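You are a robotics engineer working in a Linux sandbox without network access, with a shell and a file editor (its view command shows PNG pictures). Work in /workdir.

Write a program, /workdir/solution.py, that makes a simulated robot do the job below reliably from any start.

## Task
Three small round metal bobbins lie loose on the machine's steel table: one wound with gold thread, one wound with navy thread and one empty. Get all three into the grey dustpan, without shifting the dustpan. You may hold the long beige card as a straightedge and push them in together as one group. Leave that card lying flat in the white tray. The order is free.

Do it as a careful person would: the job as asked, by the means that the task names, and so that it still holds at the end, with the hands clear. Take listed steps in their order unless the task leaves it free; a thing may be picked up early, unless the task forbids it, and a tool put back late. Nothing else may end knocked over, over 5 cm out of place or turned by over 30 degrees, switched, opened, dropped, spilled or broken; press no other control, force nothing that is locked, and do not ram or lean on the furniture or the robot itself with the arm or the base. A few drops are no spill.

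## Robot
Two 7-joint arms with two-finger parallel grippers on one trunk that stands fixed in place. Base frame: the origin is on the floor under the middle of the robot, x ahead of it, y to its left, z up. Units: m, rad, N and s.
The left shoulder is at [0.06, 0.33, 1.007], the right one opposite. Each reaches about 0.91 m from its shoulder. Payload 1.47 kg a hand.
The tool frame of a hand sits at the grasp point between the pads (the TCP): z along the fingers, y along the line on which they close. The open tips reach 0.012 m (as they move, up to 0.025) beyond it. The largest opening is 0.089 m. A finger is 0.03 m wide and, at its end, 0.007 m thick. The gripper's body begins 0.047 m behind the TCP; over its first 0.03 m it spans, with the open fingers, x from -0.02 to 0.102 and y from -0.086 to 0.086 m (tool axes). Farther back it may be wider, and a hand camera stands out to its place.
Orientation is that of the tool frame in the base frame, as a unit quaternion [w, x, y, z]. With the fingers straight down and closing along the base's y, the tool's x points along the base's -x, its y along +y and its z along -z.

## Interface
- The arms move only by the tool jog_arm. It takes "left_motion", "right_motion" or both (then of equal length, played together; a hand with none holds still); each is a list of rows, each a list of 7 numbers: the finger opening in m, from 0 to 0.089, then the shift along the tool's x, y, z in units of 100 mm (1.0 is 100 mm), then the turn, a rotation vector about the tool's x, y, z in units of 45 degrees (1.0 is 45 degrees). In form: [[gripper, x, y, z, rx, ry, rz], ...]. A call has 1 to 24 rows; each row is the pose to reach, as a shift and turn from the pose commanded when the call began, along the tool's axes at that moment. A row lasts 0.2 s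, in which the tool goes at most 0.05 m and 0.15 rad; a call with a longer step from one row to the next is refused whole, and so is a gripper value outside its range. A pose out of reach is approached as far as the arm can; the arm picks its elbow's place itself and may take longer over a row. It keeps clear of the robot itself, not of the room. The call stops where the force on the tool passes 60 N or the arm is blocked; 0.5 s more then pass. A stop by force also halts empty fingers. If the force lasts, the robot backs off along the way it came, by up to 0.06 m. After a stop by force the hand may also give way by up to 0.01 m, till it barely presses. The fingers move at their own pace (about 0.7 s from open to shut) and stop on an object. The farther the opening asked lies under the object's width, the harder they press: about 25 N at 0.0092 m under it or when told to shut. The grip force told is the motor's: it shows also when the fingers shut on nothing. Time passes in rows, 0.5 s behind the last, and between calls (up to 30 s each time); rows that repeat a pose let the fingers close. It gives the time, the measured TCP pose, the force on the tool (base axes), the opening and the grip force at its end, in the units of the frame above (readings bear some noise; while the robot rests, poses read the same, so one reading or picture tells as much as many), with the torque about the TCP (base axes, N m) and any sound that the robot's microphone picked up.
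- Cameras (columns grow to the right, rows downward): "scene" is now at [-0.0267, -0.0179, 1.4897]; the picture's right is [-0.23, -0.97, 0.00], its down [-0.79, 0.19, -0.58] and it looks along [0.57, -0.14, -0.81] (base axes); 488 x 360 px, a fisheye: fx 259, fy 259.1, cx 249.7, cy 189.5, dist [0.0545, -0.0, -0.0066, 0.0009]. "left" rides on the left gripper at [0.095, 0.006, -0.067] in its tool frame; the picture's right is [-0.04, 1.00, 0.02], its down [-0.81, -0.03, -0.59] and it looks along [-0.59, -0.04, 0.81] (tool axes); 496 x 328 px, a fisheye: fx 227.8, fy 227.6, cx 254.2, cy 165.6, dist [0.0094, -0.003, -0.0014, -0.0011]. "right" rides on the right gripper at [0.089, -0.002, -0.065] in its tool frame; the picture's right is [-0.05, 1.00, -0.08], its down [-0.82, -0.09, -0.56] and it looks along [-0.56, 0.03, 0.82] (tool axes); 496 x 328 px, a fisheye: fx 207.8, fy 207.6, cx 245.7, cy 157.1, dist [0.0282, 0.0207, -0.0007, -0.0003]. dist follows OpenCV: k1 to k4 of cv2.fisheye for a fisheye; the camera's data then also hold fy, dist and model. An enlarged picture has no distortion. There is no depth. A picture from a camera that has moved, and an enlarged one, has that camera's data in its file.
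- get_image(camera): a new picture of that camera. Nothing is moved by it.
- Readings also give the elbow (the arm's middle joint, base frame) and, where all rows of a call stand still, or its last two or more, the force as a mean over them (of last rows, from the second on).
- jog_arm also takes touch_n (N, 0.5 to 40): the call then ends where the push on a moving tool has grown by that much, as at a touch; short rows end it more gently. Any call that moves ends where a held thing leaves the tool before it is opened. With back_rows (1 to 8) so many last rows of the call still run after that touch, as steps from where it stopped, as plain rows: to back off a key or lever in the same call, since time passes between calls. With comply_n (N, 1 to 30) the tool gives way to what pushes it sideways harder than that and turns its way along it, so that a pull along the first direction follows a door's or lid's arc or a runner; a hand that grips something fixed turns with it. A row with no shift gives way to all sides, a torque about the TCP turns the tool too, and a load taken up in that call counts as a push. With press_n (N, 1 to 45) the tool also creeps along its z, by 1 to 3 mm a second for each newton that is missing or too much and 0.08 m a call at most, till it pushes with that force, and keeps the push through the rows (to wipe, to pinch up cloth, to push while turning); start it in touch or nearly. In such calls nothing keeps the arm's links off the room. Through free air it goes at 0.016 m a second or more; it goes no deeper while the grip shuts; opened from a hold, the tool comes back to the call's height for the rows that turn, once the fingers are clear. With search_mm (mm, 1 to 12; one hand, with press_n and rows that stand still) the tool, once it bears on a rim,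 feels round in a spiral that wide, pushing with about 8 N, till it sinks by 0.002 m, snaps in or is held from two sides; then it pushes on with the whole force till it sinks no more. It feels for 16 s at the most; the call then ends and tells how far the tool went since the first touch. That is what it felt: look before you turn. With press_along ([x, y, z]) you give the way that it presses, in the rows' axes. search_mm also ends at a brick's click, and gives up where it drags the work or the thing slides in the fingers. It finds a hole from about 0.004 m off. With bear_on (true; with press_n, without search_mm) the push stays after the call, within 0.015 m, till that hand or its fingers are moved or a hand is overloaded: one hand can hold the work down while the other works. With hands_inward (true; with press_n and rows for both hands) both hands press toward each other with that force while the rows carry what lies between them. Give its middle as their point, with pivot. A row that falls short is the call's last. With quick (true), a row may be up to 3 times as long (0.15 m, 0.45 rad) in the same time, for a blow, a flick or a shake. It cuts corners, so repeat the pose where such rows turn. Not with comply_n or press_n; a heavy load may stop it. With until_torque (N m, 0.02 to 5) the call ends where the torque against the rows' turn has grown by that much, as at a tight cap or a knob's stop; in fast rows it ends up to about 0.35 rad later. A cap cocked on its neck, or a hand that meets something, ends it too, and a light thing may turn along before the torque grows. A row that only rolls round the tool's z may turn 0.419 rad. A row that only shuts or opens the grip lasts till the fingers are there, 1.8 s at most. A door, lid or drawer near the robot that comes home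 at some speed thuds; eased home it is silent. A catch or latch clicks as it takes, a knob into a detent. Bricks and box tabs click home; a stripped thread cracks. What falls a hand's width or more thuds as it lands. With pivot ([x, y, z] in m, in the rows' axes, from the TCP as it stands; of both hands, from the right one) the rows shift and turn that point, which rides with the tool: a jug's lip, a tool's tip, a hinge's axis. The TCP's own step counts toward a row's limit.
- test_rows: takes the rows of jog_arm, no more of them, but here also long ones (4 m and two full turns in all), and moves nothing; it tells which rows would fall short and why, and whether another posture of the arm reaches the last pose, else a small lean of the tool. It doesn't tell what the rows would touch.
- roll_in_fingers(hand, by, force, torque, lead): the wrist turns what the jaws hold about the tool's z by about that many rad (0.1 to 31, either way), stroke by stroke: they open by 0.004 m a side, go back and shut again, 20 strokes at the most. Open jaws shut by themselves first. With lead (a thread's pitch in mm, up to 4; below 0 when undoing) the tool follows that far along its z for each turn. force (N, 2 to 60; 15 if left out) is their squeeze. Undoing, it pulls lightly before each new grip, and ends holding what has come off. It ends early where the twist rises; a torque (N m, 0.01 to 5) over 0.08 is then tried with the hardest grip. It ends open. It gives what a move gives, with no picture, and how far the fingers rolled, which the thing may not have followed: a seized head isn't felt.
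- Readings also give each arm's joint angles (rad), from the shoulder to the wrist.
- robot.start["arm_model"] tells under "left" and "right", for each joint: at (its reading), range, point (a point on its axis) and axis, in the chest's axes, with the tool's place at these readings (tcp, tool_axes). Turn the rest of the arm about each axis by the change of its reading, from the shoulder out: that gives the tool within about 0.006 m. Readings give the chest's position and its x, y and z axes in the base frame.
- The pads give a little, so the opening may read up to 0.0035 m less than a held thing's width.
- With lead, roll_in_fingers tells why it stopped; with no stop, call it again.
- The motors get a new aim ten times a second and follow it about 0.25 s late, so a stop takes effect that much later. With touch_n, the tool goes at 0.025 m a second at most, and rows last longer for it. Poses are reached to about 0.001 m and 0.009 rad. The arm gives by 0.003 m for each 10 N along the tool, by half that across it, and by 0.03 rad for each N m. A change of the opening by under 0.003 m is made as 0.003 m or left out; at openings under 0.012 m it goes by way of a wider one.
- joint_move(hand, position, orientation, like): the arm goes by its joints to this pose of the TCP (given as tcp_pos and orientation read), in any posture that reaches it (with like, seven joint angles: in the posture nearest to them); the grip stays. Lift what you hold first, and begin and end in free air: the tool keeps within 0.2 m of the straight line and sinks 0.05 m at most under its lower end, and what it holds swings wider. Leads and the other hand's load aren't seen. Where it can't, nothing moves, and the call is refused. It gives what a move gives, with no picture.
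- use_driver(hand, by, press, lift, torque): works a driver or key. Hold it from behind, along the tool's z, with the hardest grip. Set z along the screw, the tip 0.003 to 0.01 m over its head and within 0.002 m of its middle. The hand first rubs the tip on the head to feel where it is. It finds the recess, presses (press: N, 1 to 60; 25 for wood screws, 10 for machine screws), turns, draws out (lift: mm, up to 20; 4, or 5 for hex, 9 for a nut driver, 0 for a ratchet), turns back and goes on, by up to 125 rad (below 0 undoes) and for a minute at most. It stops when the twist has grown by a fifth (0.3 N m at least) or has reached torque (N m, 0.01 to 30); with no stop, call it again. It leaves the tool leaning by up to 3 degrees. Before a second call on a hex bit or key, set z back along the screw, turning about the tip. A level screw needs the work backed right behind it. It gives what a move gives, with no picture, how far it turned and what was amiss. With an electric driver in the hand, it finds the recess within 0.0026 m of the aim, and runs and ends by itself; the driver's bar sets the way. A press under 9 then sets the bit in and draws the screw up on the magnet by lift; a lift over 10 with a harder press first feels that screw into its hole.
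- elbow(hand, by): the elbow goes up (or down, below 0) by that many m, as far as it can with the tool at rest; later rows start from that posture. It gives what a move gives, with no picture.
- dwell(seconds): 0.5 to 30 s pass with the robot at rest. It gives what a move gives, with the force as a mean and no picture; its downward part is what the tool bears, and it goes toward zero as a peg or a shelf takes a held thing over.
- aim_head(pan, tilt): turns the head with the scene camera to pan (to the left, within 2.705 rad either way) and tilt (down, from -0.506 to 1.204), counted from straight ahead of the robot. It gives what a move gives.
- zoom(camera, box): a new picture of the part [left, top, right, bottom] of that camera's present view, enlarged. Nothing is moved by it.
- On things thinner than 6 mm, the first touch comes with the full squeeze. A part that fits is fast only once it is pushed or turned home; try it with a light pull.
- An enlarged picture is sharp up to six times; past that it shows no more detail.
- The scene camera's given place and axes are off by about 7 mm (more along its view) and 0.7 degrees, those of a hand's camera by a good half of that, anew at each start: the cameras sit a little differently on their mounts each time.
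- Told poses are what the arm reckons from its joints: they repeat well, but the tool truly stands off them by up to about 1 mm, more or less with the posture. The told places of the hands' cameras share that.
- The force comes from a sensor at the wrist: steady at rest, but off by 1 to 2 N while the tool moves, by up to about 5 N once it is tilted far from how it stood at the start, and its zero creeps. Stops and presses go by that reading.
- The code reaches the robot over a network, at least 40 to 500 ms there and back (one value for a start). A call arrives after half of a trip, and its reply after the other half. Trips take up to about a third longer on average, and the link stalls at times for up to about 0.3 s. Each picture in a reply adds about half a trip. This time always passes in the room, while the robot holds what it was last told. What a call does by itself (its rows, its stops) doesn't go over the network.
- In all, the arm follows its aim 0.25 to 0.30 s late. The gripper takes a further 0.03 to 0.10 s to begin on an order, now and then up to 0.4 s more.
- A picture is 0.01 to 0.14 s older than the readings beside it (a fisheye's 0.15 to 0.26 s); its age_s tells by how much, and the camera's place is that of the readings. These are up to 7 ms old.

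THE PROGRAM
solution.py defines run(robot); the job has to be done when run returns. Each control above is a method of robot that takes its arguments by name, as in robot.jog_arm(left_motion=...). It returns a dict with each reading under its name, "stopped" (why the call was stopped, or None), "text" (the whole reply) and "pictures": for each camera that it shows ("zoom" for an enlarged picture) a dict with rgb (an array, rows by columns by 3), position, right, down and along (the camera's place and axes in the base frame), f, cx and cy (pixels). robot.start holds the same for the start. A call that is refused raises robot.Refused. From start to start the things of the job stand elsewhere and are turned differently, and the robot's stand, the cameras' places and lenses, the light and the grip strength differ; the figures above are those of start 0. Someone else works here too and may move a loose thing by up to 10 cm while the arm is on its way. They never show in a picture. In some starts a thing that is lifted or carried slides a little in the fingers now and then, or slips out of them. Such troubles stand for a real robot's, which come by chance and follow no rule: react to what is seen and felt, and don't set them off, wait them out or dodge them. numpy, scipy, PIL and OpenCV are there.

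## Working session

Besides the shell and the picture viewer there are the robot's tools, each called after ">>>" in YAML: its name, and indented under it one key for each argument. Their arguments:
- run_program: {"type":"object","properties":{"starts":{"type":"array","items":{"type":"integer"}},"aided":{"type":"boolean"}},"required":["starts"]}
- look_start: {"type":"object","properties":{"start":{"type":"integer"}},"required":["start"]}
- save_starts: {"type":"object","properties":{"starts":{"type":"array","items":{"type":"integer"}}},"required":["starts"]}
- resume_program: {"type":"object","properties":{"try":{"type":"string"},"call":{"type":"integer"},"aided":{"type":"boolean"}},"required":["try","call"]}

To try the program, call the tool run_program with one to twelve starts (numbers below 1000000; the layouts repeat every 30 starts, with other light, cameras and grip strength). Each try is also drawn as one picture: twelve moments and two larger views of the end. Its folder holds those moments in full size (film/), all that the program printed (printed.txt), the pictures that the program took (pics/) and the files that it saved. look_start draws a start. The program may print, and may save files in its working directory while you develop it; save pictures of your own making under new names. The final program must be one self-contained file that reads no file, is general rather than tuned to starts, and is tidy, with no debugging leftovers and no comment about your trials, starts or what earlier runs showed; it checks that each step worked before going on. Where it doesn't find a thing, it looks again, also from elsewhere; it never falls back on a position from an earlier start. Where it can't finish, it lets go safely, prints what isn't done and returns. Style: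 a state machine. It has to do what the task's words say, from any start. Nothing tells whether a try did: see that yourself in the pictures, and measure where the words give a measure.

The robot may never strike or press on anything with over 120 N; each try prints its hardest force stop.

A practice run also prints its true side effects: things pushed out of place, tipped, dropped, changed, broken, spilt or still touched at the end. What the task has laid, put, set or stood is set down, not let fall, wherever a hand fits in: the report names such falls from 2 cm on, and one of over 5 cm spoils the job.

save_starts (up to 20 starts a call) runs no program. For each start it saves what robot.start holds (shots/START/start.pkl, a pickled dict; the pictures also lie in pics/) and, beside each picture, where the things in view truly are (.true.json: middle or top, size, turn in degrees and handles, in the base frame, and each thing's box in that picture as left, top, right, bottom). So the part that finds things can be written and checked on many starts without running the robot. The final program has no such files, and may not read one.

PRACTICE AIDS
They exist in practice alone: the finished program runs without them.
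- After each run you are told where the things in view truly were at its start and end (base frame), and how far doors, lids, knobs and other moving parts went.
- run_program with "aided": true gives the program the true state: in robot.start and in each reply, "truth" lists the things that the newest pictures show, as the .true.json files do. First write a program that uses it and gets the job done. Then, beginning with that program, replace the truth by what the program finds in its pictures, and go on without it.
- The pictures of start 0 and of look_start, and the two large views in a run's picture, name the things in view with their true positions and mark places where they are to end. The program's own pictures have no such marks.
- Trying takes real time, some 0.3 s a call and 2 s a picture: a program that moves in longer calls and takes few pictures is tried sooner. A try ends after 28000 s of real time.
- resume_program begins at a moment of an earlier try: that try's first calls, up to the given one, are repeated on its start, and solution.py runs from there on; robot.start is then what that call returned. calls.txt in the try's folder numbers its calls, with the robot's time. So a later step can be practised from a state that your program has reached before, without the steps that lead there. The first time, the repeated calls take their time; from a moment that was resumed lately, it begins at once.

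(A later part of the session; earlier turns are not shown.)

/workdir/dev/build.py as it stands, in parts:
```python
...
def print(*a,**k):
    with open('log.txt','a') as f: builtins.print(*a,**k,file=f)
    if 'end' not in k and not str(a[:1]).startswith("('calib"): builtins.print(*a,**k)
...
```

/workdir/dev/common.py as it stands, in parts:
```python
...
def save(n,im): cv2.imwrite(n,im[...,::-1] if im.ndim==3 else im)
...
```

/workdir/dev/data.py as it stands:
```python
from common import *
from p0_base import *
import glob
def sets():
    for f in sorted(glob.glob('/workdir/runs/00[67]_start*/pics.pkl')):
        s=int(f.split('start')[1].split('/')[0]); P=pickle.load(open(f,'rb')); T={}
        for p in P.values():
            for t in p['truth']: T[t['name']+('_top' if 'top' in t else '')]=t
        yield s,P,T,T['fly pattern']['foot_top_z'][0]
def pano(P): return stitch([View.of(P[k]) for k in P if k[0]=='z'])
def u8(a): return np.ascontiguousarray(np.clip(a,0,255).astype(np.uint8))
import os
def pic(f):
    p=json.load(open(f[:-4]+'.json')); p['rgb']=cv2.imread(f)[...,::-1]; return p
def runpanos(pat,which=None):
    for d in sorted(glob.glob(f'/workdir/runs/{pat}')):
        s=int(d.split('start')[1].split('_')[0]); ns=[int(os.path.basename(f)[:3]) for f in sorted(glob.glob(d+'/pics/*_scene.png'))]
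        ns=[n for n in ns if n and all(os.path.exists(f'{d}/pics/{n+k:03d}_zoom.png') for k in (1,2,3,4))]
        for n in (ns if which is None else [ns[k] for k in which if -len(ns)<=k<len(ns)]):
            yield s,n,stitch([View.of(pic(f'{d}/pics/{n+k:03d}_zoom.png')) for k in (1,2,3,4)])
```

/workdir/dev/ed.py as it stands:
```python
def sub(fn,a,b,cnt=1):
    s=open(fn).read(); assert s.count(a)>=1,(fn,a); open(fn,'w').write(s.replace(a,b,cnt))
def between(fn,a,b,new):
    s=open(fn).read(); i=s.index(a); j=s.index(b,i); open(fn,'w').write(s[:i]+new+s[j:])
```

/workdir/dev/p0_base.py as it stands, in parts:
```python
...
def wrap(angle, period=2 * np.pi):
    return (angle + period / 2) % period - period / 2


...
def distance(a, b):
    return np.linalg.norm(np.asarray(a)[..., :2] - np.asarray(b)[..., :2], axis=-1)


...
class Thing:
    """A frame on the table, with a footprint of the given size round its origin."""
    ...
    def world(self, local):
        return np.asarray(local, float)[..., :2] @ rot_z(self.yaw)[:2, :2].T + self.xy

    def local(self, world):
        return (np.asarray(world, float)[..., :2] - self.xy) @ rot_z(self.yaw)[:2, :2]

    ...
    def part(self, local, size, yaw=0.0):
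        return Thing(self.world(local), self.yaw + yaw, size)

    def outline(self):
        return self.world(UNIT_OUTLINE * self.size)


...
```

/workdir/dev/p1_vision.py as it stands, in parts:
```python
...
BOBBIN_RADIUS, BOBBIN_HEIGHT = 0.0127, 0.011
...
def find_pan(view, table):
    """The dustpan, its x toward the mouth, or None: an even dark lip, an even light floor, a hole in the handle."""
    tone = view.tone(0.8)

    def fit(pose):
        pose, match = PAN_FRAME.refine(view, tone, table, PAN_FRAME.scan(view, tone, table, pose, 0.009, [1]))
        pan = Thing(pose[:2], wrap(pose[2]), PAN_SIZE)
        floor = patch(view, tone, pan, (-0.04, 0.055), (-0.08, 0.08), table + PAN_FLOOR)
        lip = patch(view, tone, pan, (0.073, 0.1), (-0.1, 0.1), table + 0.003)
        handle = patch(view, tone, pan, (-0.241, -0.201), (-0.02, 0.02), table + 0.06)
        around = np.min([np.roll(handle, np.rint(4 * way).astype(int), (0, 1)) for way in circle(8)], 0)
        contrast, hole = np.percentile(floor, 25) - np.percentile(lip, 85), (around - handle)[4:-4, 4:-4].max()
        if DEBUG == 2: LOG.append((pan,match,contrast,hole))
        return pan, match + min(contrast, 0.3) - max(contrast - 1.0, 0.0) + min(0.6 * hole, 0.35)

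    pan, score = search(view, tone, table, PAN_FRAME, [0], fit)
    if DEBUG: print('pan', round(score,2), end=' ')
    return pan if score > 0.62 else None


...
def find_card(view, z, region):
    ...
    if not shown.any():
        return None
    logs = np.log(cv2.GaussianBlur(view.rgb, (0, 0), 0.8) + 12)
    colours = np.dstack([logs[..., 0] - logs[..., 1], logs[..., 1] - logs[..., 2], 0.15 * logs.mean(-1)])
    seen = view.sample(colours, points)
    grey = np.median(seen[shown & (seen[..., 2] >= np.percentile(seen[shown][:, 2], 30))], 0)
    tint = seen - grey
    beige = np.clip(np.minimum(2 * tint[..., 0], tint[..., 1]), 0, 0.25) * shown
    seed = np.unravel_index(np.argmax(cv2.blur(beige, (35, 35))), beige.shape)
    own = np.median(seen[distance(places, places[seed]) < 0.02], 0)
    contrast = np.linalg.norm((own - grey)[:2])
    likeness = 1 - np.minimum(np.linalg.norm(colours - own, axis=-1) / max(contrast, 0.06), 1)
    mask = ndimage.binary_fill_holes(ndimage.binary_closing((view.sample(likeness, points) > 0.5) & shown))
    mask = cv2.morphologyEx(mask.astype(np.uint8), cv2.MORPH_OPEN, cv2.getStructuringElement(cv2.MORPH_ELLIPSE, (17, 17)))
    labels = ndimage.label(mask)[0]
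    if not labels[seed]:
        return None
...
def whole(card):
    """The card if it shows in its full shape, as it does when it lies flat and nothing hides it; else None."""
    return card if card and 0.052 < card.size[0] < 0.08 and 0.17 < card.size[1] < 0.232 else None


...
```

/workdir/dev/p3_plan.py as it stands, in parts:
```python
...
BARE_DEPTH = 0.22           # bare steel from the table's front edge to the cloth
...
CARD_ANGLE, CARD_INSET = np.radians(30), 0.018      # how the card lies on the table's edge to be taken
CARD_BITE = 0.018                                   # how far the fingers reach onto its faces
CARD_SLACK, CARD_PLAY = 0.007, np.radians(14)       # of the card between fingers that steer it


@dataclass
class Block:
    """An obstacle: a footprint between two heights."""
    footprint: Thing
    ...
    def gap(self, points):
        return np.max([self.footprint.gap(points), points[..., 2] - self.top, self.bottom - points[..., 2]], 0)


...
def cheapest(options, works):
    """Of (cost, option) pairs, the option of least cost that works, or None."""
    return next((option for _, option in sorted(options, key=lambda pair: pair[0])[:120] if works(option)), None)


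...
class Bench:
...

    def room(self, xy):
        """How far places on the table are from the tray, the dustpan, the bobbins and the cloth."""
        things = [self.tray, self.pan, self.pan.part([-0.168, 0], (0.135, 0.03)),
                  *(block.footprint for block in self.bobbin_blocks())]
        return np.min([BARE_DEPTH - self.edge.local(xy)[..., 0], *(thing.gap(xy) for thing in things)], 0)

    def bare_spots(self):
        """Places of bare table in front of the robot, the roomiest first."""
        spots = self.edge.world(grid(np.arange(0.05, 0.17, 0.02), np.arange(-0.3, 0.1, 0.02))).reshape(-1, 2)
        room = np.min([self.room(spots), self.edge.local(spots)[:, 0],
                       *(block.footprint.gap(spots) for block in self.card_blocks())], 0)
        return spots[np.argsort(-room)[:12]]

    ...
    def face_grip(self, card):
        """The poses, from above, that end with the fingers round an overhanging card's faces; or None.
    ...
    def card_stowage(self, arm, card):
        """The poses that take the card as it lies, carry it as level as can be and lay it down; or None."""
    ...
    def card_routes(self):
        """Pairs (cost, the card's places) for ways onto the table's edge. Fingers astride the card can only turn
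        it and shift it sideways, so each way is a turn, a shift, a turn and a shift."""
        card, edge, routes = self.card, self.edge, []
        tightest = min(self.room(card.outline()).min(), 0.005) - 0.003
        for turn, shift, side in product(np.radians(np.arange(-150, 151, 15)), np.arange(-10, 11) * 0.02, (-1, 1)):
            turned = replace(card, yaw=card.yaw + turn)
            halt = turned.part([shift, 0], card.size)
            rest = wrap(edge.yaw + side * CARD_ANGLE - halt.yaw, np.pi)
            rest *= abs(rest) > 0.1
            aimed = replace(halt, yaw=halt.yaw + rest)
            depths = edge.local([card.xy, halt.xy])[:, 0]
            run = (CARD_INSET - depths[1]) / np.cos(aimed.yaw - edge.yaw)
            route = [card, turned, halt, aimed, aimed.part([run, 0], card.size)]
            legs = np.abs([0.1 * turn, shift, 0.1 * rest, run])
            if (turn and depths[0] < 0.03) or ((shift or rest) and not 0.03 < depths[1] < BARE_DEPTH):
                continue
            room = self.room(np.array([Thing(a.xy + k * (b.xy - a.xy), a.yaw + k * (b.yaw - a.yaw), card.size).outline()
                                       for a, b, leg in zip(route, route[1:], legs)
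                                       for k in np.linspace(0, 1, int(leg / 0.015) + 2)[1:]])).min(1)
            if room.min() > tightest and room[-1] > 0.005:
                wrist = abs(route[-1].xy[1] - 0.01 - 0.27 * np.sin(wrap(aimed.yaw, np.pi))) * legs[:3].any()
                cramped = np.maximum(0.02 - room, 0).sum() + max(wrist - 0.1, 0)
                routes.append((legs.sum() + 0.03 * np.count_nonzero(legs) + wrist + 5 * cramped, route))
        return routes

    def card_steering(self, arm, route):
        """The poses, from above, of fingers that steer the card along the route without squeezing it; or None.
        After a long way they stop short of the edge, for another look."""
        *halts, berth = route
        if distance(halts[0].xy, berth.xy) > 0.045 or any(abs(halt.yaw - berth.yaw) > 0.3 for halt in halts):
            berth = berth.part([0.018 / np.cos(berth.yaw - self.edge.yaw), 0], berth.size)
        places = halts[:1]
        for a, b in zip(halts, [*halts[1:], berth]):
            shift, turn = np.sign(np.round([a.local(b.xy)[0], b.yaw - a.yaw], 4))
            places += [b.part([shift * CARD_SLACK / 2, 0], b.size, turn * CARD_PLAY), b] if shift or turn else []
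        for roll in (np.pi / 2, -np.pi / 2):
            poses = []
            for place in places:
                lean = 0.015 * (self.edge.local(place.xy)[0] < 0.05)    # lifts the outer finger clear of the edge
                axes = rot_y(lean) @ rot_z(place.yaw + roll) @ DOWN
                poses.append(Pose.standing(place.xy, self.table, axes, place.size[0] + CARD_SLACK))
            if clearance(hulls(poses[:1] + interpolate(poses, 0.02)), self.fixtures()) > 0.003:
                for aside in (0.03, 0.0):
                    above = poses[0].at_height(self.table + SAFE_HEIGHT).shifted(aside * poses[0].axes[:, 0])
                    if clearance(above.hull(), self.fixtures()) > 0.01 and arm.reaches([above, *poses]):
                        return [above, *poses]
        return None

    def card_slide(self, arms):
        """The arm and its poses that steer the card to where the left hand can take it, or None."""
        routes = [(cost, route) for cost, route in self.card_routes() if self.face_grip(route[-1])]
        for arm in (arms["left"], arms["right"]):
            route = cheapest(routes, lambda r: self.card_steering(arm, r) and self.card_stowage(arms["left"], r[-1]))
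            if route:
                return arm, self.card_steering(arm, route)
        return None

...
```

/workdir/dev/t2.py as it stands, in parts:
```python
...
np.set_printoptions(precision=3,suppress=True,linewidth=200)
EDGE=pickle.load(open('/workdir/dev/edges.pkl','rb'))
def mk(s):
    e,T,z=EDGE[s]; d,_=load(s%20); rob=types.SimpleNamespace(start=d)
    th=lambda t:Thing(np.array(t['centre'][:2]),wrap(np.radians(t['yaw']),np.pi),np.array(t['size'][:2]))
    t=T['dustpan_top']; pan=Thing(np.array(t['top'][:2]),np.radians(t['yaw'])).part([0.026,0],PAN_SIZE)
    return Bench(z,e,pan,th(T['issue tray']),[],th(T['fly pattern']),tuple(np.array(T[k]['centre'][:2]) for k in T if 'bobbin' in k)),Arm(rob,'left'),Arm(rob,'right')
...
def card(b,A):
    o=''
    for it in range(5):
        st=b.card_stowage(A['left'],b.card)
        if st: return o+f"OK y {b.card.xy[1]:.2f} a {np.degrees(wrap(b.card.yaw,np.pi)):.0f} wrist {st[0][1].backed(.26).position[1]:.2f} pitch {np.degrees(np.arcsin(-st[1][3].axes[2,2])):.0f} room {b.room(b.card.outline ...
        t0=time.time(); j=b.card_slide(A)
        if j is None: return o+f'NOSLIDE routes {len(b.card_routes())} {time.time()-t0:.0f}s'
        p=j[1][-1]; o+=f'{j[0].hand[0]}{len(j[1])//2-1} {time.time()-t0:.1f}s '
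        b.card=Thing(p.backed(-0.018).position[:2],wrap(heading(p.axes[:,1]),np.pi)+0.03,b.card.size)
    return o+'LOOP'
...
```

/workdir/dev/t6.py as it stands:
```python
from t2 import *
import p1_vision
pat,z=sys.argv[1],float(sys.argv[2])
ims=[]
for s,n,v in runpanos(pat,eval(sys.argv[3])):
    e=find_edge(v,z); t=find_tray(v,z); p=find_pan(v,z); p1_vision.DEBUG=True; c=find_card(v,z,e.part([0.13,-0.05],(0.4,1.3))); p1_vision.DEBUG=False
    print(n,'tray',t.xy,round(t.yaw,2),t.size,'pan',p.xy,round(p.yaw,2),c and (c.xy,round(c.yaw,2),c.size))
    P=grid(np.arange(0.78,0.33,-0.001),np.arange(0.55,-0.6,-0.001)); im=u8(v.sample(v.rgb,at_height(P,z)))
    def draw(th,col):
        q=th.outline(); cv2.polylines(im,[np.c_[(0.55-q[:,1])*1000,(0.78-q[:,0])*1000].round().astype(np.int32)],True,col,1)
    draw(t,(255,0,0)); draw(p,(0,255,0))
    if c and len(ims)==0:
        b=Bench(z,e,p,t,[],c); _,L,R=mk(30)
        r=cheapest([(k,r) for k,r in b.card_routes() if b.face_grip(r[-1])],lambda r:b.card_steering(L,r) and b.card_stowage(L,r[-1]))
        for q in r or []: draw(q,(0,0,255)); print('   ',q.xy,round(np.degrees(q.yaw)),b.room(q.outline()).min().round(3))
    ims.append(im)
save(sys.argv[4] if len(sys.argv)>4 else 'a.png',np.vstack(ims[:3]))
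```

View /workdir/start0/pics/000_scene.png

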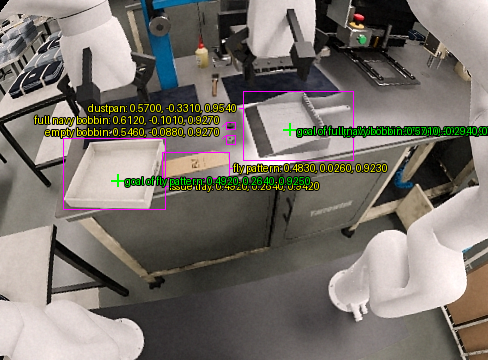

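```bash
cd /workdir/dev && cat > /tmp/e1.py <<'EOF'
import sys; sys.path.insert(0,'/workdir/dev')
from ed import *
f='p1_vision.py'
sub(f,"return pan if score > 0.62 else None","return pan if score > 0.9 else None")
sub(f,"cv2.blur(beige, (35, 35))","cv2.blur(beige, (35, 35), borderType=cv2.BORDER_CONSTANT)")
sub(f,"0.17 < card.size[1] < 0.232","0.162 < card.size[1] < 0.238")
f='p3_plan.py'
between(f,"    def room(self, xy):","    def bare_spots",'''    def gaps(self, xy):
        """How far places on the table are from the cloth, the tray, the dustpan and the nearest bobbin."""
        handle = self.pan.part([-0.168, 0], (0.135, 0.03))
        bobbins = [distance(xy, bobbin) - BOBBIN_RADIUS for bobbin in (self.pan.xy, *self.bobbins)]
        return np.stack([BARE_DEPTH - self.edge.local(xy)[..., 0], self.tray.gap(xy),
                         np.minimum(self.pan.gap(xy), handle.gap(xy)), np.min(bobbins, 0)], -1)

''')
sub(f,"room = np.min([self.room(spots), self.edge","room = np.min([self.gaps(spots).min(-1), self.edge")
sub(f,"        tightest = min(self.room(card.outline()).min(), 0.005) - 0.003\n",
"        tightest = np.minimum(self.gaps(card.outline()).min(0) - [0.012, 0.002, 0.002, 0.002], LEAST_GAPS)\n")
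between(f,"            room = self.room(np.array([Thing(a.xy","        return routes",'''            gaps = self.gaps(np.array([Thing(a.xy + k * (b.xy - a.xy), a.yaw + k * (b.yaw - a.yaw), card.size).outline()
                                       for a, b, leg in zip(route, route[1:], legs)
                                       for k in np.linspace(0, 1, int(leg / 0.015) + 2)[1:]])).min(1)
            if (gaps > tightest).all() and gaps[-1].min() > 0.005:
                wrist = abs(route[-1].xy[1] - 0.01 - 0.27 * np.sin(wrap(aimed.yaw, np.pi))) * legs[:3].any()
                cramped = np.maximum(GOOD_GAPS - gaps, 0).sum() + max(wrist - 0.1, 0)
                routes.append((legs.sum() + 0.03 * np.count_nonzero(legs) + wrist + 5 * cramped, route))
''')
sub(f,"CARD_SLACK, CARD_PLAY = 0.007, np.radians(14)       # of the card between fingers that steer it\n",
"""CARD_SLACK, CARD_PLAY = 0.007, np.radians(14)       # of the card between fingers that steer it
LEAST_GAPS = np.array([-0.05, 0.01, 0.02, 0.01])    # from the sliding card to the cloth, tray, dustpan and bobbins
GOOD_GAPS = np.array([-0.015, 0.025, 0.04, 0.02])
""")
EOF
python3 /tmp/e1.py && sed -i 's/b\.room(b.card.outline()).min():.3f}/b.gaps(b.card.outline()).min(0)}/' t2.py && sed -i 's/b.room(q.outline()).min()/b.gaps(q.outline()).min(0)/' t6.py && grep -n "room(" p*.py; export OMP_NUM_THREADS=1; time python3 t2.py c
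```

```text
30 l4 1.0s l1 0.8s OK y -0.01 a -25 wrist 0.09 pitch 22 room [0.132 0.055 0.06  0.21 ]
31 l2 1.0s l1 0.9s OK y 0.09 a 34 wrist -0.06 pitch 22 room [0.121 0.064 0.119 0.216]
32 l2 0.8s l1 0.8s OK y 0.05 a 35 wrist -0.11 pitch 22 room [0.123 0.03  0.076 0.171]
33 NOSLIDE routes 0 1s
34 l3 0.9s l1 0.8s OK y 0.05 a 27 wrist -0.06 pitch 22 room [0.123 0.065 0.068 0.229]
35 l3 0.7s l1 0.8s OK y 0.10 a 41 wrist -0.08 pitch 22 room [0.121 0.085 0.084 0.197]
36 l3 1.0s l1 1.1s OK y -0.05 a -31 wrist 0.09 pitch 22 room [0.128 0.072 0.181 0.279]
37 l3 1.0s l1 0.9s OK y 0.05 a 34 wrist -0.11 pitch 22 room [0.12  0.058 0.078 0.204]
38 l3 1.2s l1 0.9s OK y -0.03 a -31 wrist 0.11 pitch 22 room [0.127 0.063 0.087 0.23 ]
39 l3 1.1s l1 0.9s OK y 0.06 a 34 wrist -0.09 pitch 22 room [0.121 0.066 0.079 0.198]
40 r3 0.8s l1 0.9s OK y -0.03 a -31 wrist 0.11 pitch 22 room [0.128 0.043 0.07  0.214]
41 l2 0.9s l1 1.0s OK y 0.08 a 38 wrist -0.09 pitch 55 room [0.125 0.044 0.12  0.22 ]
42 NOSLIDE routes 0 1s
43 l2 0.8s l1 0.8s OK y 0.07 a 36 wrist -0.10 pitch 22 room [0.122 0.04  0.086 0.204]
44 l4 0.6s l1 0.8s OK y 0.07 a 38 wrist -0.10 pitch 22 room [0.123 0.046 0.068 0.193]
46 l4 1.2s l1 1.0s OK y 0.01 a -24 wrist 0.11 pitch 22 room [0.127 0.051 0.216 0.427]
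47 l3 1.0s l1 0.9s OK y -0.01 a -22 wrist 0.08 pitch 22 room [0.127 0.051 0.139 0.241]
48 l2 0.8s l2 0.7s OK y -0.04 a -34 wrist 0.11 pitch 22 room [0.125 0.018 0.099 0.214]
49 l2 1.0s l1 1.0s OK y 0.05 a 40 wrist -0.14 pitch 55 room [0.115 0.06  0.075 0.178]
50 l2 0.9s l1 0.7s OK y 0.03 a 29 wrist -0.09 pitch 22 room [0.116 0.074 0.046 0.186]
51 r4 0.8s l1 0.7s OK y -0.00 a 34 wrist -0.14 pitch 22 room [0.116 0.068 0.027 0.172]
53 l2 0.8s l1 0.7s OK y 0.06 a 35 wrist -0.10 pitch 22 room [0.121 0.072 0.035 0.171]
54 l3 0.8s l1 0.8s OK y -0.04 a -29 wrist 0.09 pitch 22 room [0.129 0.028 0.124 0.264]
57 l2 1.0s l1 1.0s OK y 0.01 a 29 wrist -0.12 pitch 22 room [0.121 0.09  0.08  0.18 ]
real	0m22.119s
user	0m41.884s
sys	0m0.158s
```

```bash
cd /workdir/dev && cat > t10.py <<'EOF'
from t2 import *
import p3_plan
ims=[]
for s in map(int,sys.argv[1:]):
    b,L,R=mk(s); b.bobbins=()
    im=np.full((450,1150,3),230,np.uint8)
    def draw(th,col):
        q=th.outline(); cv2.polylines(im,[np.c_[(0.55-q[:,1])*1000,(0.78-q[:,0])*1000].round().astype(np.int32)],True,col,1)
    draw(b.tray,(255,0,0)); draw(b.pan,(0,160,0)); draw(b.pan.part([-0.168,0],(.135,.03)),(0,160,0)); draw(b.edge.part([.11,0],(.22,2)),(0,0,0)); draw(b.card,(200,100,0))
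    print(s,b.gaps(b.card.outline()).min(0), b.edge.local(b.card.xy),np.degrees(b.card.yaw))
    for arm in (L,R):
        r=cheapest([(k,r) for k,r in b.card_routes() if b.face_grip(r[-1])],lambda r:b.card_steering(arm,r) and b.card_stowage(L,r[-1]))
        if r: break
    for q in (r or [])[1:]: draw(q,(0,0,255)); print('   ',q.xy,round(np.degrees(q.yaw)),b.gaps(q.outline()).min(0).round(3))
    ims.append(im)
save('a.png',np.vstack(ims))
EOF
export OMP_NUM_THREADS=1; python3 t10.py 33 42 51
```

```text
33 [0.143 0.003 0.02  0.14 ] [ 0.036 -0.065] -1.0000000000000013
42 [0.002 0.027 0.179 0.275] [0.109 0.074] 77.0
51 [0.052 0.062 0.014 0.125] [ 0.099 -0.027] 22.000000000000007
    [ 0.499 -0.024] 127 [0.015 0.086 0.029 0.18 ]
    [0.463 0.024] 127 [0.05  0.037 0.089 0.24 ]
    [0.463 0.024] 211 [0.075 0.015 0.06  0.179]
    [ 0.417 -0.003] 211 [0.121 0.061 0.026 0.174]
```

View /workdir/dev/a.png

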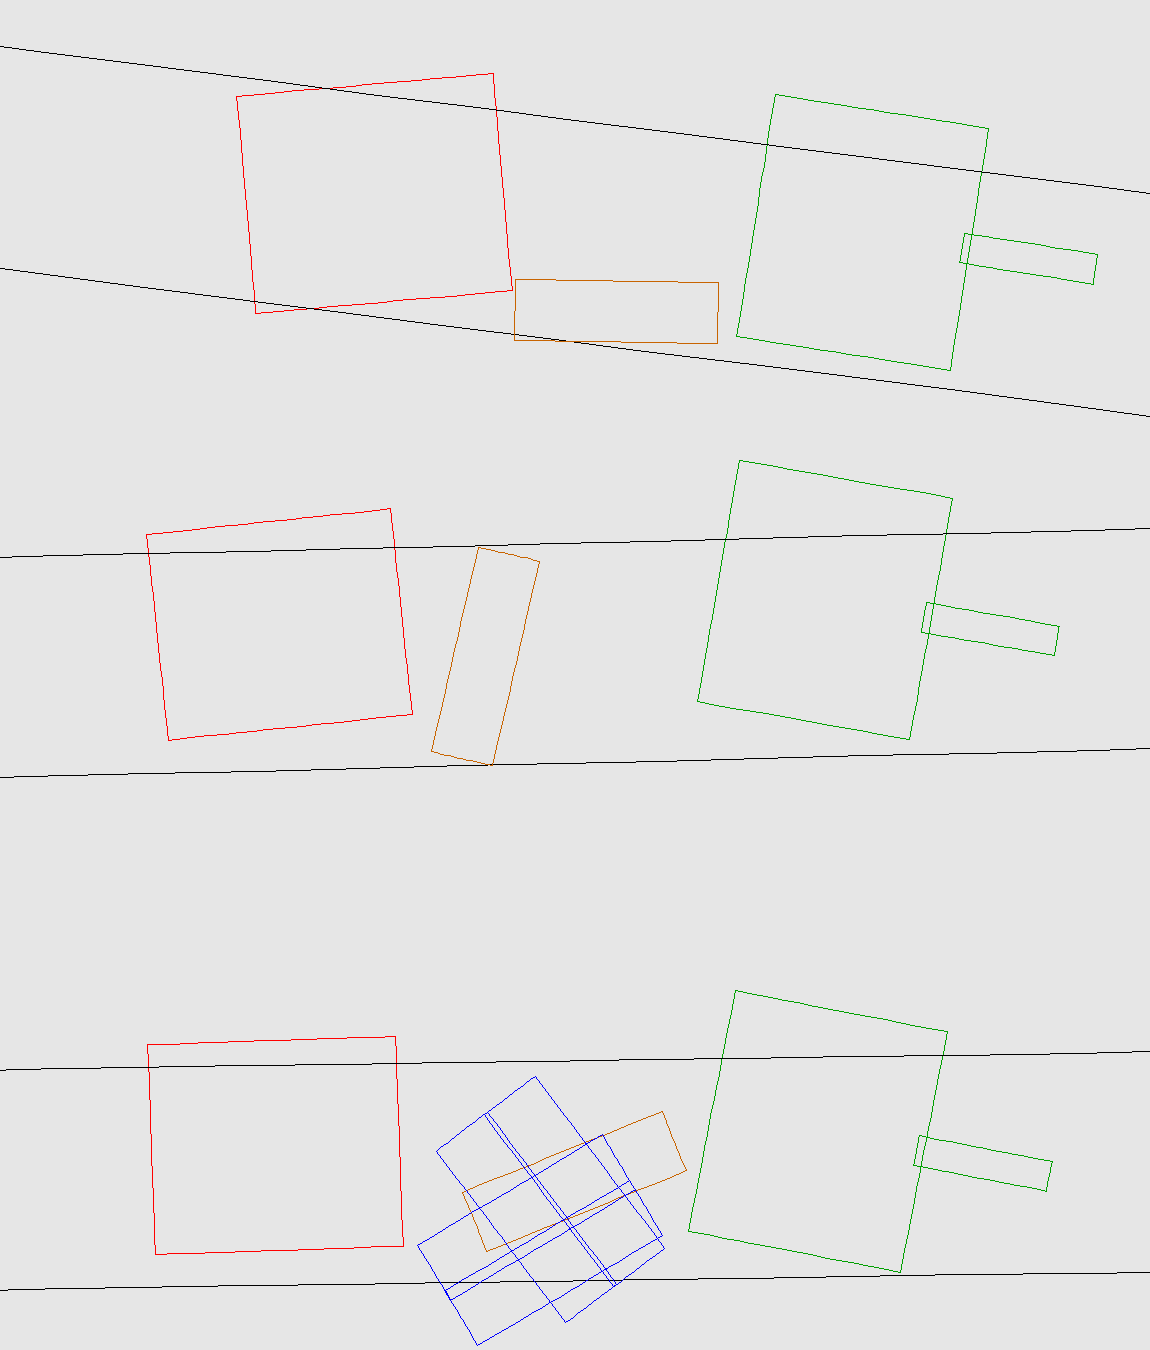

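```bash
cd /workdir/dev && export OMP_NUM_THREADS=1; cat > /tmp/d.py <<'EOF'
import sys; sys.path.insert(0,'/workdir/dev')
from t2 import *
b,L,R=mk(42); b.bobbins=()
c=b.card
print(c, b.edge)
for sh in (-0.06,-0.08,-0.1):
    h=c.part([sh,0],c.size); print(sh,b.edge.local(h.xy))
    for t in (0,-.3,-.6,-.8): print('  ',t,b.gaps(replace(h,yaw=h.yaw+t).outline()).min(0))
print(len(b.card_routes()))
EOF
python3 /tmp/d.py; sed -n '/def card_routes/,/return routes/p' p3_plan.py
```

```text
Thing(xy=array([0.574, 0.065]), yaw=np.float64(1.3439035240356336), size=array([0.063, 0.21 ])) Thing(xy=array([ 0.467, -0.011]), yaw=0.024994793618920458, size=(0.0, 0.0))
-0.06 [0.094 0.016]
   0 [0.017 0.087 0.12  0.215]
   -0.3 [0.02  0.06  0.091 0.188]
   -0.6 [0.033 0.033 0.068 0.171]
   -0.8 [0.047 0.027 0.057 0.167]
-0.08 [ 0.089 -0.004]
   0 [0.022 0.107 0.1   0.195]
   -0.3 [0.025 0.079 0.071 0.169]
   -0.6 [0.038 0.053 0.048 0.152]
   -0.8 [0.052 0.046 0.037 0.15 ]
-0.1 [ 0.084 -0.023]
   0 [0.027 0.127 0.08  0.176]
   -0.3 [0.03  0.099 0.051 0.149]
   -0.6 [0.043 0.073 0.028 0.134]
   -0.8 [0.057 0.065 0.017 0.133]
0
    def card_routes(self):
        """Pairs (cost, the card's places) for ways onto the table's edge. Fingers astride the card can only turn
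        it and shift it sideways, so each way is a turn, a shift, a turn and a shift."""
        card, edge, routes = self.card, self.edge, []
        tightest = np.minimum(self.gaps(card.outline()).min(0) - [0.012, 0.002, 0.002, 0.002], LEAST_GAPS)
        for turn, shift, side in product(np.radians(np.arange(-150, 151, 15)), np.arange(-10, 11) * 0.02, (-1, 1)):
            turned = replace(card, yaw=card.yaw + turn)
            halt = turned.part([shift, 0], card.size)
            rest = wrap(edge.yaw + side * CARD_ANGLE - halt.yaw, np.pi)
            rest *= abs(rest) > 0.1
            aimed = replace(halt, yaw=halt.yaw + rest)
            depths = edge.local([card.xy, halt.xy])[:, 0]
            run = (CARD_INSET - depths[1]) / np.cos(aimed.yaw - edge.yaw)
            route = [card, turned, halt, aimed, aimed.part([run, 0], card.size)]
            legs = np.abs([0.1 * turn, shift, 0.1 * rest, run])
            if (turn and depths[0] < 0.03) or ((shift or rest) and not 0.03 < depths[1] < BARE_DEPTH):
                continue
            gaps = self.gaps(np.array([Thing(a.xy + k * (b.xy - a.xy), a.yaw + k * (b.yaw - a.yaw), card.size).outline()
                                       for a, b, leg in zip(route, route[1:], legs)
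                                       for k in np.linspace(0, 1, int(leg / 0.015) + 2)[1:]])).min(1)
            if (gaps > tightest).all() and gaps[-1].min() > 0.005:
                wrist = abs(route[-1].xy[1] - 0.01 - 0.27 * np.sin(wrap(aimed.yaw, np.pi))) * legs[:3].any()
                cramped = np.maximum(GOOD_GAPS - gaps, 0).sum() + max(wrist - 0.1, 0)
                routes.append((legs.sum() + 0.03 * np.count_nonzero(legs) + wrist + 5 * cramped, route))
        return routes
```

```bash
cd /workdir/dev && export OMP_NUM_THREADS=1; cat ../runs/018_start63/log.txt | tail -25; ls ../runs/018_start63; grep -n "def runpanos" -A16 data.py
```

```text
PICK_BOBBIN @21.1 calib right [ 535.7 -161.2   -1.2   -0.2   -0.6] [-0.  -0.2  0.2  0.  -0.1  0.1]
agree [-11.1   5.3] 
SURVEY @36.1 (42, 546, -166) (36, 630, 5) (29, 654, -100) (5, 576, -599) (5, 371, -248) (4, 354, -236) 
PICK_BOBBIN @39.5 agree [0.1 0.1] tip 0.1 width 0.0252 [0.1, -0.2, 0.4] 
PLACE_BOBBIN @58.7 set 5.2 
SURVEY @68.0 (34, 619, 10) (30, 643, -95) (25, 533, -318) (5, 565, -593) (5, 358, -241) 
PICK_BOBBIN @72.7 way 2 0.017 agree [-2.1 -1.4] tip 0.4 width 0.0255 [0.1, -0.3, 0.0] 
PLACE_BOBBIN @93.8 set 4.9 
SURVEY @103.6 (32, 616, 9) (26, 531, -319) (18, 637, -340) (5, 563, -595) (5, 357, -243) 
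PICK_BOBBIN @109.1 way 2 0.04 agree [ 1.2 -3. ] tip 0.1 width 0.0255 [-0.3, 0.2, 0.0] 
PLACE_BOBBIN @129.9 set 9.1 
SURVEY @139.0 (27, 575, -379) (23, 532, -322) (17, 638, -343) (5, 564, -597) (4, 343, -236) 
MEASURE_CARD @143.7 calib left [470.8 -66.1   4.1  -1.2   1.5] [-0.2  0.   0.1 -0.1  0.1  0.1]
agree [2.  2.2] above 0.7 at [ 43. -64.] 5.2 [0.0608 0.2011] 
SLIDE_CARD @165.4 edge [   2.1 -124.8] 
SLIDE_CARD @179.9 seen (array([ 0.2, -0.3]), np.float64(-0.1), array([0.0615, 0.2018])) tip 0.8 8 
SURVEY @210.1 (28, 580, -380) (25, 537, -322) (17, 643, -344) (6, 567, -597) (5, 361, -244) (5, 344, -233) (4, 555, -448) 
MEASURE_CARD @217.9 agree [0.3 1. ] above 0.7 at [  32.7 -130.6] -32.4 [0.0619 0.2024] 
SLIDE_CARD @229.3 seen (array([-0.1,  0.1]), np.float64(0.1), array([0.0613, 0.2017])) tip 0.5 2 
SURVEY @245.0 (29, 580, -379) (27, 537, -321) (16, 643, -343) (6, 567, -596) (5, 362, -243) (4, 344, -232) 
MEASURE_CARD @250.5 agree [0.7 0.8] above 0.71 at [  19.7 -120.4] -33.3 [0.062  0.2028] 
TAKE_CARD @261.0 
LAY_CARD @272.2 down [ 0.2 -0.3 -1.2] [0.   0.02 0.  ] 
SURVEY @290.2 (29, 581, -378) (25, 538, -320) (18, 644, -342) (5, 607, 211) (5, 568, -596) (4, 363, -243) 
CHECK_CARD @295.6 above 0.7 gap -0.0247 Done: the three bobbins are in the dustpan and the card lies flat in the tray.
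calls.txt
film
film.png
log.txt
pics
printed.txt
solution.py
15:def runpanos(pat,which=None):
16-    for d in sorted(glob.glob(f'/workdir/runs/{pat}')):
17-        s=int(d.split('start')[1].split('_')[0]); ns=[int(os.path.basename(f)[:3]) for f in sorted(glob.glob(d+'/pics/*_scene.png'))]
18-        ns=[n for n in ns if n and all(os.path.exists(f'{d}/pics/{n+k:03d}_zoom.png') for k in (1,2,3,4))]
19-        for n in (ns if which is None else [ns[k] for k in which if -len(ns)<=k<len(ns)]):
20-            yield s,n,stitch([View.of(pic(f'{d}/pics/{n+k:03d}_zoom.png')) for k in (1,2,3,4)])
```

```bash
cd /workdir/dev && export OMP_NUM_THREADS=1; grep -o "table [0-9.]*" ../runs/018_start63/log.txt; Z=$(grep -o "table [0-9.]*" ../runs/018_start63/log.txt | cut -d' ' -f2); python3 t6.py 018_start63 $Z '[4,5,6,0,1,2,3,7]'
```

```text
table 0.9306
card [0.16 0.95] 97 tray [0.599 0.178] 0.1 [0.228 0.263] pan [ 0.556 -0.323] 1.43 (array([ 0.481, -0.069]), np.float64(-0.01), array([0.063, 0.209]))
    [ 0.481 -0.069] 0 [0.135 0.002 0.025 0.143]
    [ 0.481 -0.069] -75 [0.068 0.056 0.086 0.22 ]
    [ 0.476 -0.05 ] -75 [0.075 0.036 0.106 0.24 ]
    [ 0.476 -0.05 ] -156 [0.104 0.023 0.045 0.165]
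    [ 0.457 -0.058] -156 [0.122 0.044 0.035 0.165]
card [0.15 0.95] 135 tray [0.599 0.174] 0.09 [0.228 0.272] pan [ 0.56  -0.324] 1.44 (array([ 0.465, -0.137]), np.float64(-0.66), array([0.063, 0.208]))
card [0.15 0.94] 156 tray [0.599 0.179] 0.09 [0.229 0.263] pan [ 0.56  -0.324] 1.44 (array([ 0.452, -0.126]), np.float64(-0.68), array([0.064, 0.209]))
card [0.16 0.95] 5 tray [0.599 0.178] 0.09 [0.228 0.263] pan [ 0.557 -0.323] 1.44 (array([ 0.481, -0.069]), np.float64(-0.01), array([0.063, 0.209]))
card [0.16 0.95] 27 tray [0.599 0.178] 0.09 [0.228 0.264] pan [ 0.557 -0.323] 1.44 (array([ 0.481, -0.069]), np.float64(-0.01), array([0.063, 0.208]))
card [0.16 0.95] 50 tray [0.599 0.178] 0.09 [0.228 0.263] pan [ 0.557 -0.323] 1.44 (array([ 0.481, -0.069]), np.float64(-0.01), array([0.063, 0.209]))
card [0.16 0.95] 74 tray [0.599 0.178] 0.09 [0.228 0.263] pan [ 0.557 -0.322] 1.44 (array([ 0.481, -0.069]), np.float64(-0.01), array([0.063, 0.209]))
card [0.23 0.96] 183 tray [0.599 0.178] 0.09 [0.228 0.264] pan [ 0.56  -0.323] 1.43 (array([0.643, 0.184]), np.float64(0.13), array([0.067, 0.209]))
```

View /workdir/dev/a.png

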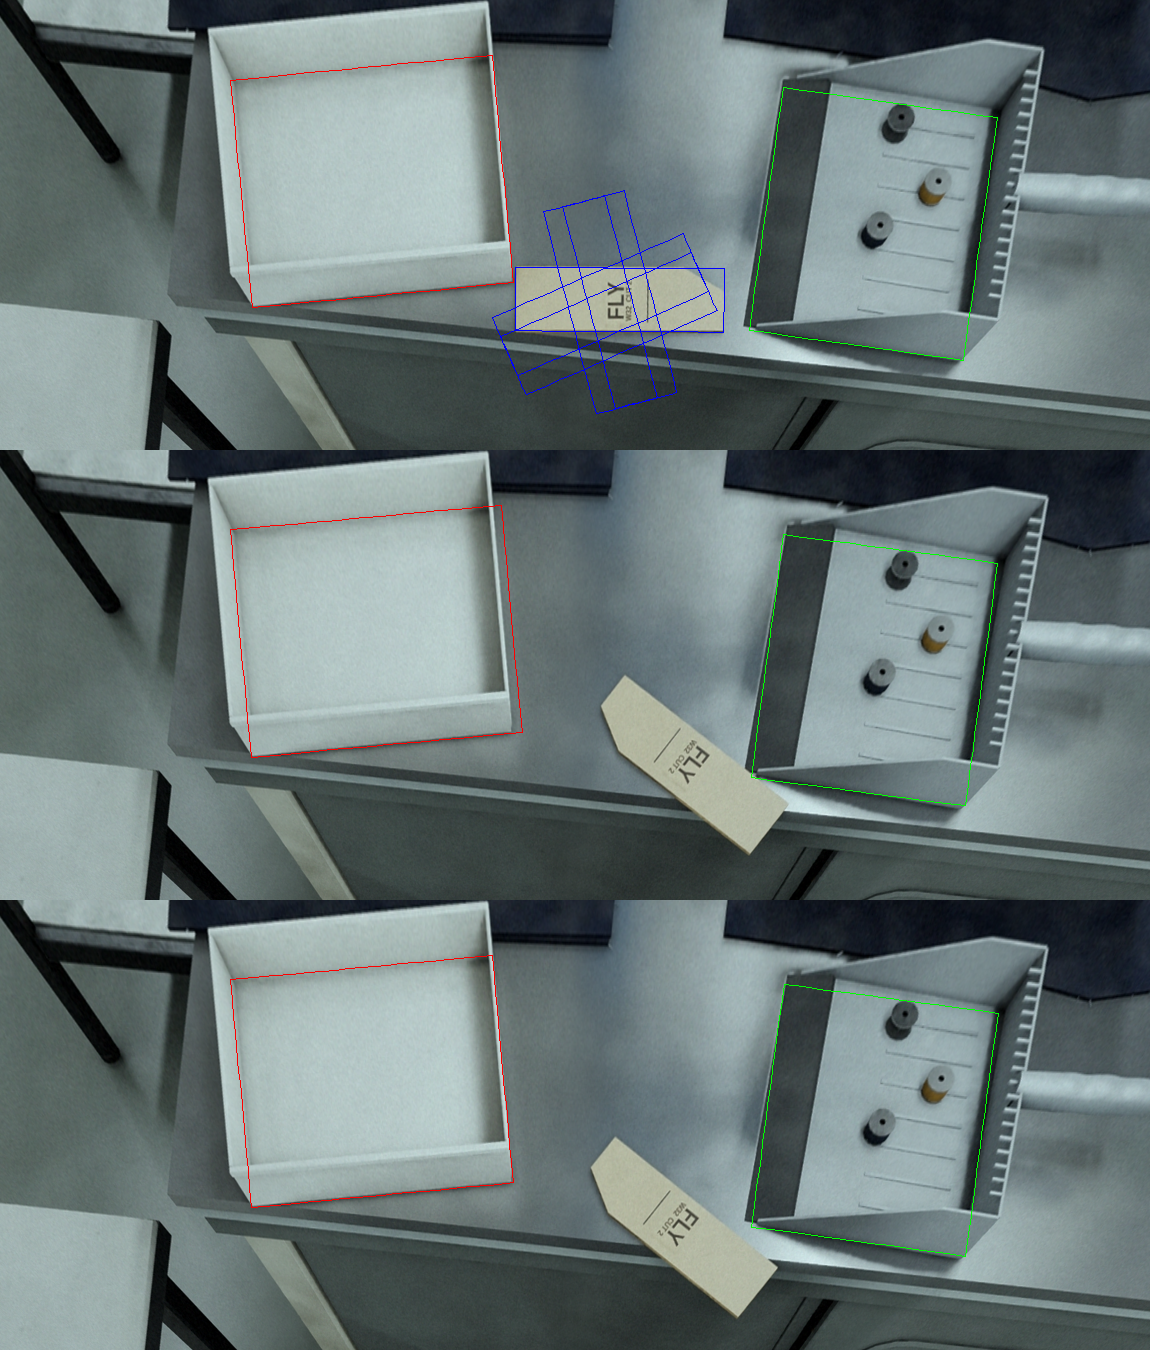

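```bash
cd /workdir/dev && cat > /tmp/e1.py <<'EOF'
import sys; sys.path.insert(0,'/workdir/dev')
from ed import *
f='p3_plan.py'
between(f,"    def card_routes(self):","    def card_steering",'''    def card_routes(self):
        """Pairs (cost, the card's places) for ways onto the table's edge. Fingers astride the card can only turn
        it and shift it sideways, so each way is made of up to three shifts with turns between them."""
        card, edge = self.card, self.edge
        least = np.minimum(self.gaps(card.outline()).min(0) - [0.012, 0.004, 0.004, 0.004], LEAST_GAPS)

        def extended(routes, moves):
            for cost, route in routes:
                for shift, turn in moves(route[-1]):
                    length = abs(shift) + 0.1 * abs(turn)
                    places = [route[-1].part([k * shift, 0], card.size, k * turn)
                              for k in np.linspace(0, 1, int(length / 0.012) + 2)[1:]]
                    gaps = self.gaps(np.array([place.outline() for place in places])).min(1)
                    if (gaps > least).all():
                        cramped = 200 * (np.maximum(GOOD_GAPS - gaps, 0) ** 2).sum()
                        yield cost + (length + cramped + 0.04) * (length > 0), [*route, places[-1]]

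        def shifts(lengths):
            return lambda place: [(shift, 0) for shift in lengths
                                  if not shift or 0.03 < edge.local(place.world([shift, 0]))[0] < BARE_DEPTH]

        def turns(place, angles=np.radians(np.arange(-150, 151, 15))):
            return [(0, turn) for turn in angles if not turn or edge.local(place.xy)[0] > 0.03]

        def aims(place):
            angles = wrap(edge.yaw + np.array([-CARD_ANGLE, CARD_ANGLE]) - place.yaw, np.pi)
            return turns(place, angles * (np.abs(angles) > 0.1))

        def run_out(place):
            return [((CARD_INSET - edge.local(place.xy)[0]) / np.cos(place.yaw - edge.yaw), 0)]

        routes = [(0.0, [card])]
        for moves in (shifts(np.arange(-2, 3) * 0.03), turns, shifts(np.arange(-10, 11) * 0.018), aims, run_out):
            routes = extended(routes, moves)
        for cost, route in routes:
            if self.gaps(route[-1].outline()).min() > 0.005:
                direct = distance(route[-2].xy, card.xy) + abs(route[-2].yaw - card.yaw) < 1e-6
                wrist = abs(route[-1].xy[1] - 0.01 - 0.27 * np.sin(wrap(route[-1].yaw, np.pi))) * (not direct)
                yield cost + wrist + 5 * max(wrist - 0.1, 0), route

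''')
between(f,"LEAST_GAPS =","\n\n@dataclass","""LEAST_GAPS = np.array([-0.05, -0.002, 0.008, 0.005])    # from the sliding card to the cloth, tray, dustpan, bobbins
GOOD_GAPS = np.array([-0.015, 0.03, 0.045, 0.02])
""")
sub(f,"""        routes = [(cost, route) for cost, route in self.card_routes() if self.face_grip(route[-1])]
""","""        routes = sorted(self.card_routes(), key=lambda pair: pair[0])[:300]
        routes = [(cost, route) for cost, route in routes if self.face_grip(route[-1])]
""")
EOF
python3 /tmp/e1.py; sed -i 's/len(b.card_routes())/len(list(b.card_routes()))/' t2.py; export OMP_NUM_THREADS=1; time python3 t2.py c; python3 t10.py 33 42 51
```

```text
30 l3 1.2s l1 0.8s OK y 0.01 a 35 wrist -0.14 pitch 22 room [0.124 0.049 0.071 0.204]
31 l2 1.8s l1 1.8s OK y 0.09 a 34 wrist -0.06 pitch 22 room [0.121 0.064 0.119 0.216]
32 l2 1.6s l1 1.3s OK y 0.05 a 35 wrist -0.11 pitch 22 room [0.123 0.03  0.076 0.171]
33 l4 0.7s l1 0.1s OK y -0.07 a -34 wrist 0.08 pitch 22 room [0.129 0.014 0.027 0.176]
34 l2 1.6s l1 1.2s OK y 0.07 a 27 wrist -0.05 pitch 22 room [0.123 0.052 0.079 0.245]
35 l3 1.7s l1 1.7s OK y 0.11 a 41 wrist -0.08 pitch 22 room [0.121 0.081 0.088 0.201]
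36 l3 2.5s l1 2.0s OK y -0.05 a -31 wrist 0.10 pitch 22 room [0.128 0.065 0.187 0.285]
37 l3 1.7s l1 1.6s OK y 0.05 a 34 wrist -0.11 pitch 22 room [0.12  0.059 0.076 0.203]
38 l3 2.3s l1 1.8s OK y -0.04 a -31 wrist 0.10 pitch 22 room [0.127 0.071 0.079 0.224]
39 l3 2.4s l1 1.7s OK y 0.06 a 34 wrist -0.10 pitch 22 room [0.121 0.069 0.075 0.194]
40 r3 2.6s l1 1.7s OK y -0.02 a -31 wrist 0.12 pitch 22 room [0.128 0.033 0.08  0.222]
41 l2 1.8s l1 1.3s OK y 0.08 a 38 wrist -0.09 pitch 55 room [0.125 0.044 0.12  0.22 ]
42 l5 0.9s l1 0.7s OK y -0.02 a -25 wrist 0.08 pitch 22 room [0.127 0.055 0.061 0.203]
43 l2 1.6s l1 1.2s OK y 0.07 a 36 wrist -0.10 pitch 22 room [0.122 0.04  0.086 0.204]
44 l4 1.5s l1 1.6s OK y 0.06 a 38 wrist -0.11 pitch 22 room [0.123 0.058 0.057 0.183]
46 l3 2.3s l1 1.9s OK y 0.02 a -24 wrist 0.12 pitch 22 room [0.127 0.039 0.227 0.438]
47 l3 2.7s l1 1.9s OK y -0.01 a -22 wrist 0.08 pitch 22 room [0.127 0.048 0.143 0.245]
48 l2 2.0s l2 1.6s OK y -0.04 a -34 wrist 0.11 pitch 22 room [0.125 0.018 0.099 0.214]
49 l2 1.7s l1 1.6s OK y 0.05 a 40 wrist -0.14 pitch 55 room [0.115 0.06  0.075 0.178]
50 l2 1.9s l1 1.5s OK y 0.03 a 29 wrist -0.09 pitch 22 room [0.116 0.074 0.046 0.186]
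51 l5 1.2s l1 1.1s OK y 0.01 a 34 wrist -0.14 pitch 22 room [0.116 0.061 0.039 0.182]
53 l2 1.9s l1 1.5s OK y 0.06 a 35 wrist -0.10 pitch 22 room [0.121 0.072 0.035 0.171]
54 l3 2.1s l1 1.7s OK y -0.03 a -29 wrist 0.10 pitch 22 room [0.129 0.025 0.127 0.267]
57 l2 2.2s l1 1.8s OK y 0.01 a 29 wrist -0.12 pitch 22 room [0.121 0.09  0.08  0.18 ]
33 [0.143 0.003 0.02  0.14 ] [ 0.036 -0.065] -1.0000000000000013
    [ 0.469 -0.066] -1 [0.143 0.003 0.02  0.14 ]
    [ 0.469 -0.066] 74 [0.079 0.076 0.08  0.177]
    [ 0.464 -0.083] 74 [0.082 0.094 0.062 0.159]
    [ 0.464 -0.083] 143 [0.11  0.023 0.018 0.165]
    [ 0.45  -0.073] 143 [0.125 0.012 0.034 0.182]
42 [0.002 0.027 0.179 0.275] [0.109 0.074] 77.0
    [0.567 0.036] 77 [0.009 0.057 0.15  0.245]
    [0.567 0.036] 62 [0.012 0.036 0.124 0.221]
    [ 0.525 -0.044] 62 [0.056 0.125 0.038 0.143]
    [ 0.525 -0.044] 151 [0.083 0.078 0.021 0.165]
    [ 0.485 -0.022] 151 [0.122 0.054 0.066 0.209]
51 [0.052 0.062 0.014 0.125] [ 0.099 -0.027] 22.000000000000007
    [ 0.555 -0.002] 22 [-0.004  0.041  0.047  0.142]
    [ 0.555 -0.002] -8 [0.017 0.042 0.045 0.144]
    [0.43  0.016] -8 [0.141 0.023 0.043 0.188]
    [0.43  0.016] 31 [0.108 0.039 0.046 0.185]
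    [0.417 0.008] 31 [0.121 0.054 0.038 0.184]
real	0m42.032s
user	1m19.703s
sys	0m0.076s
```

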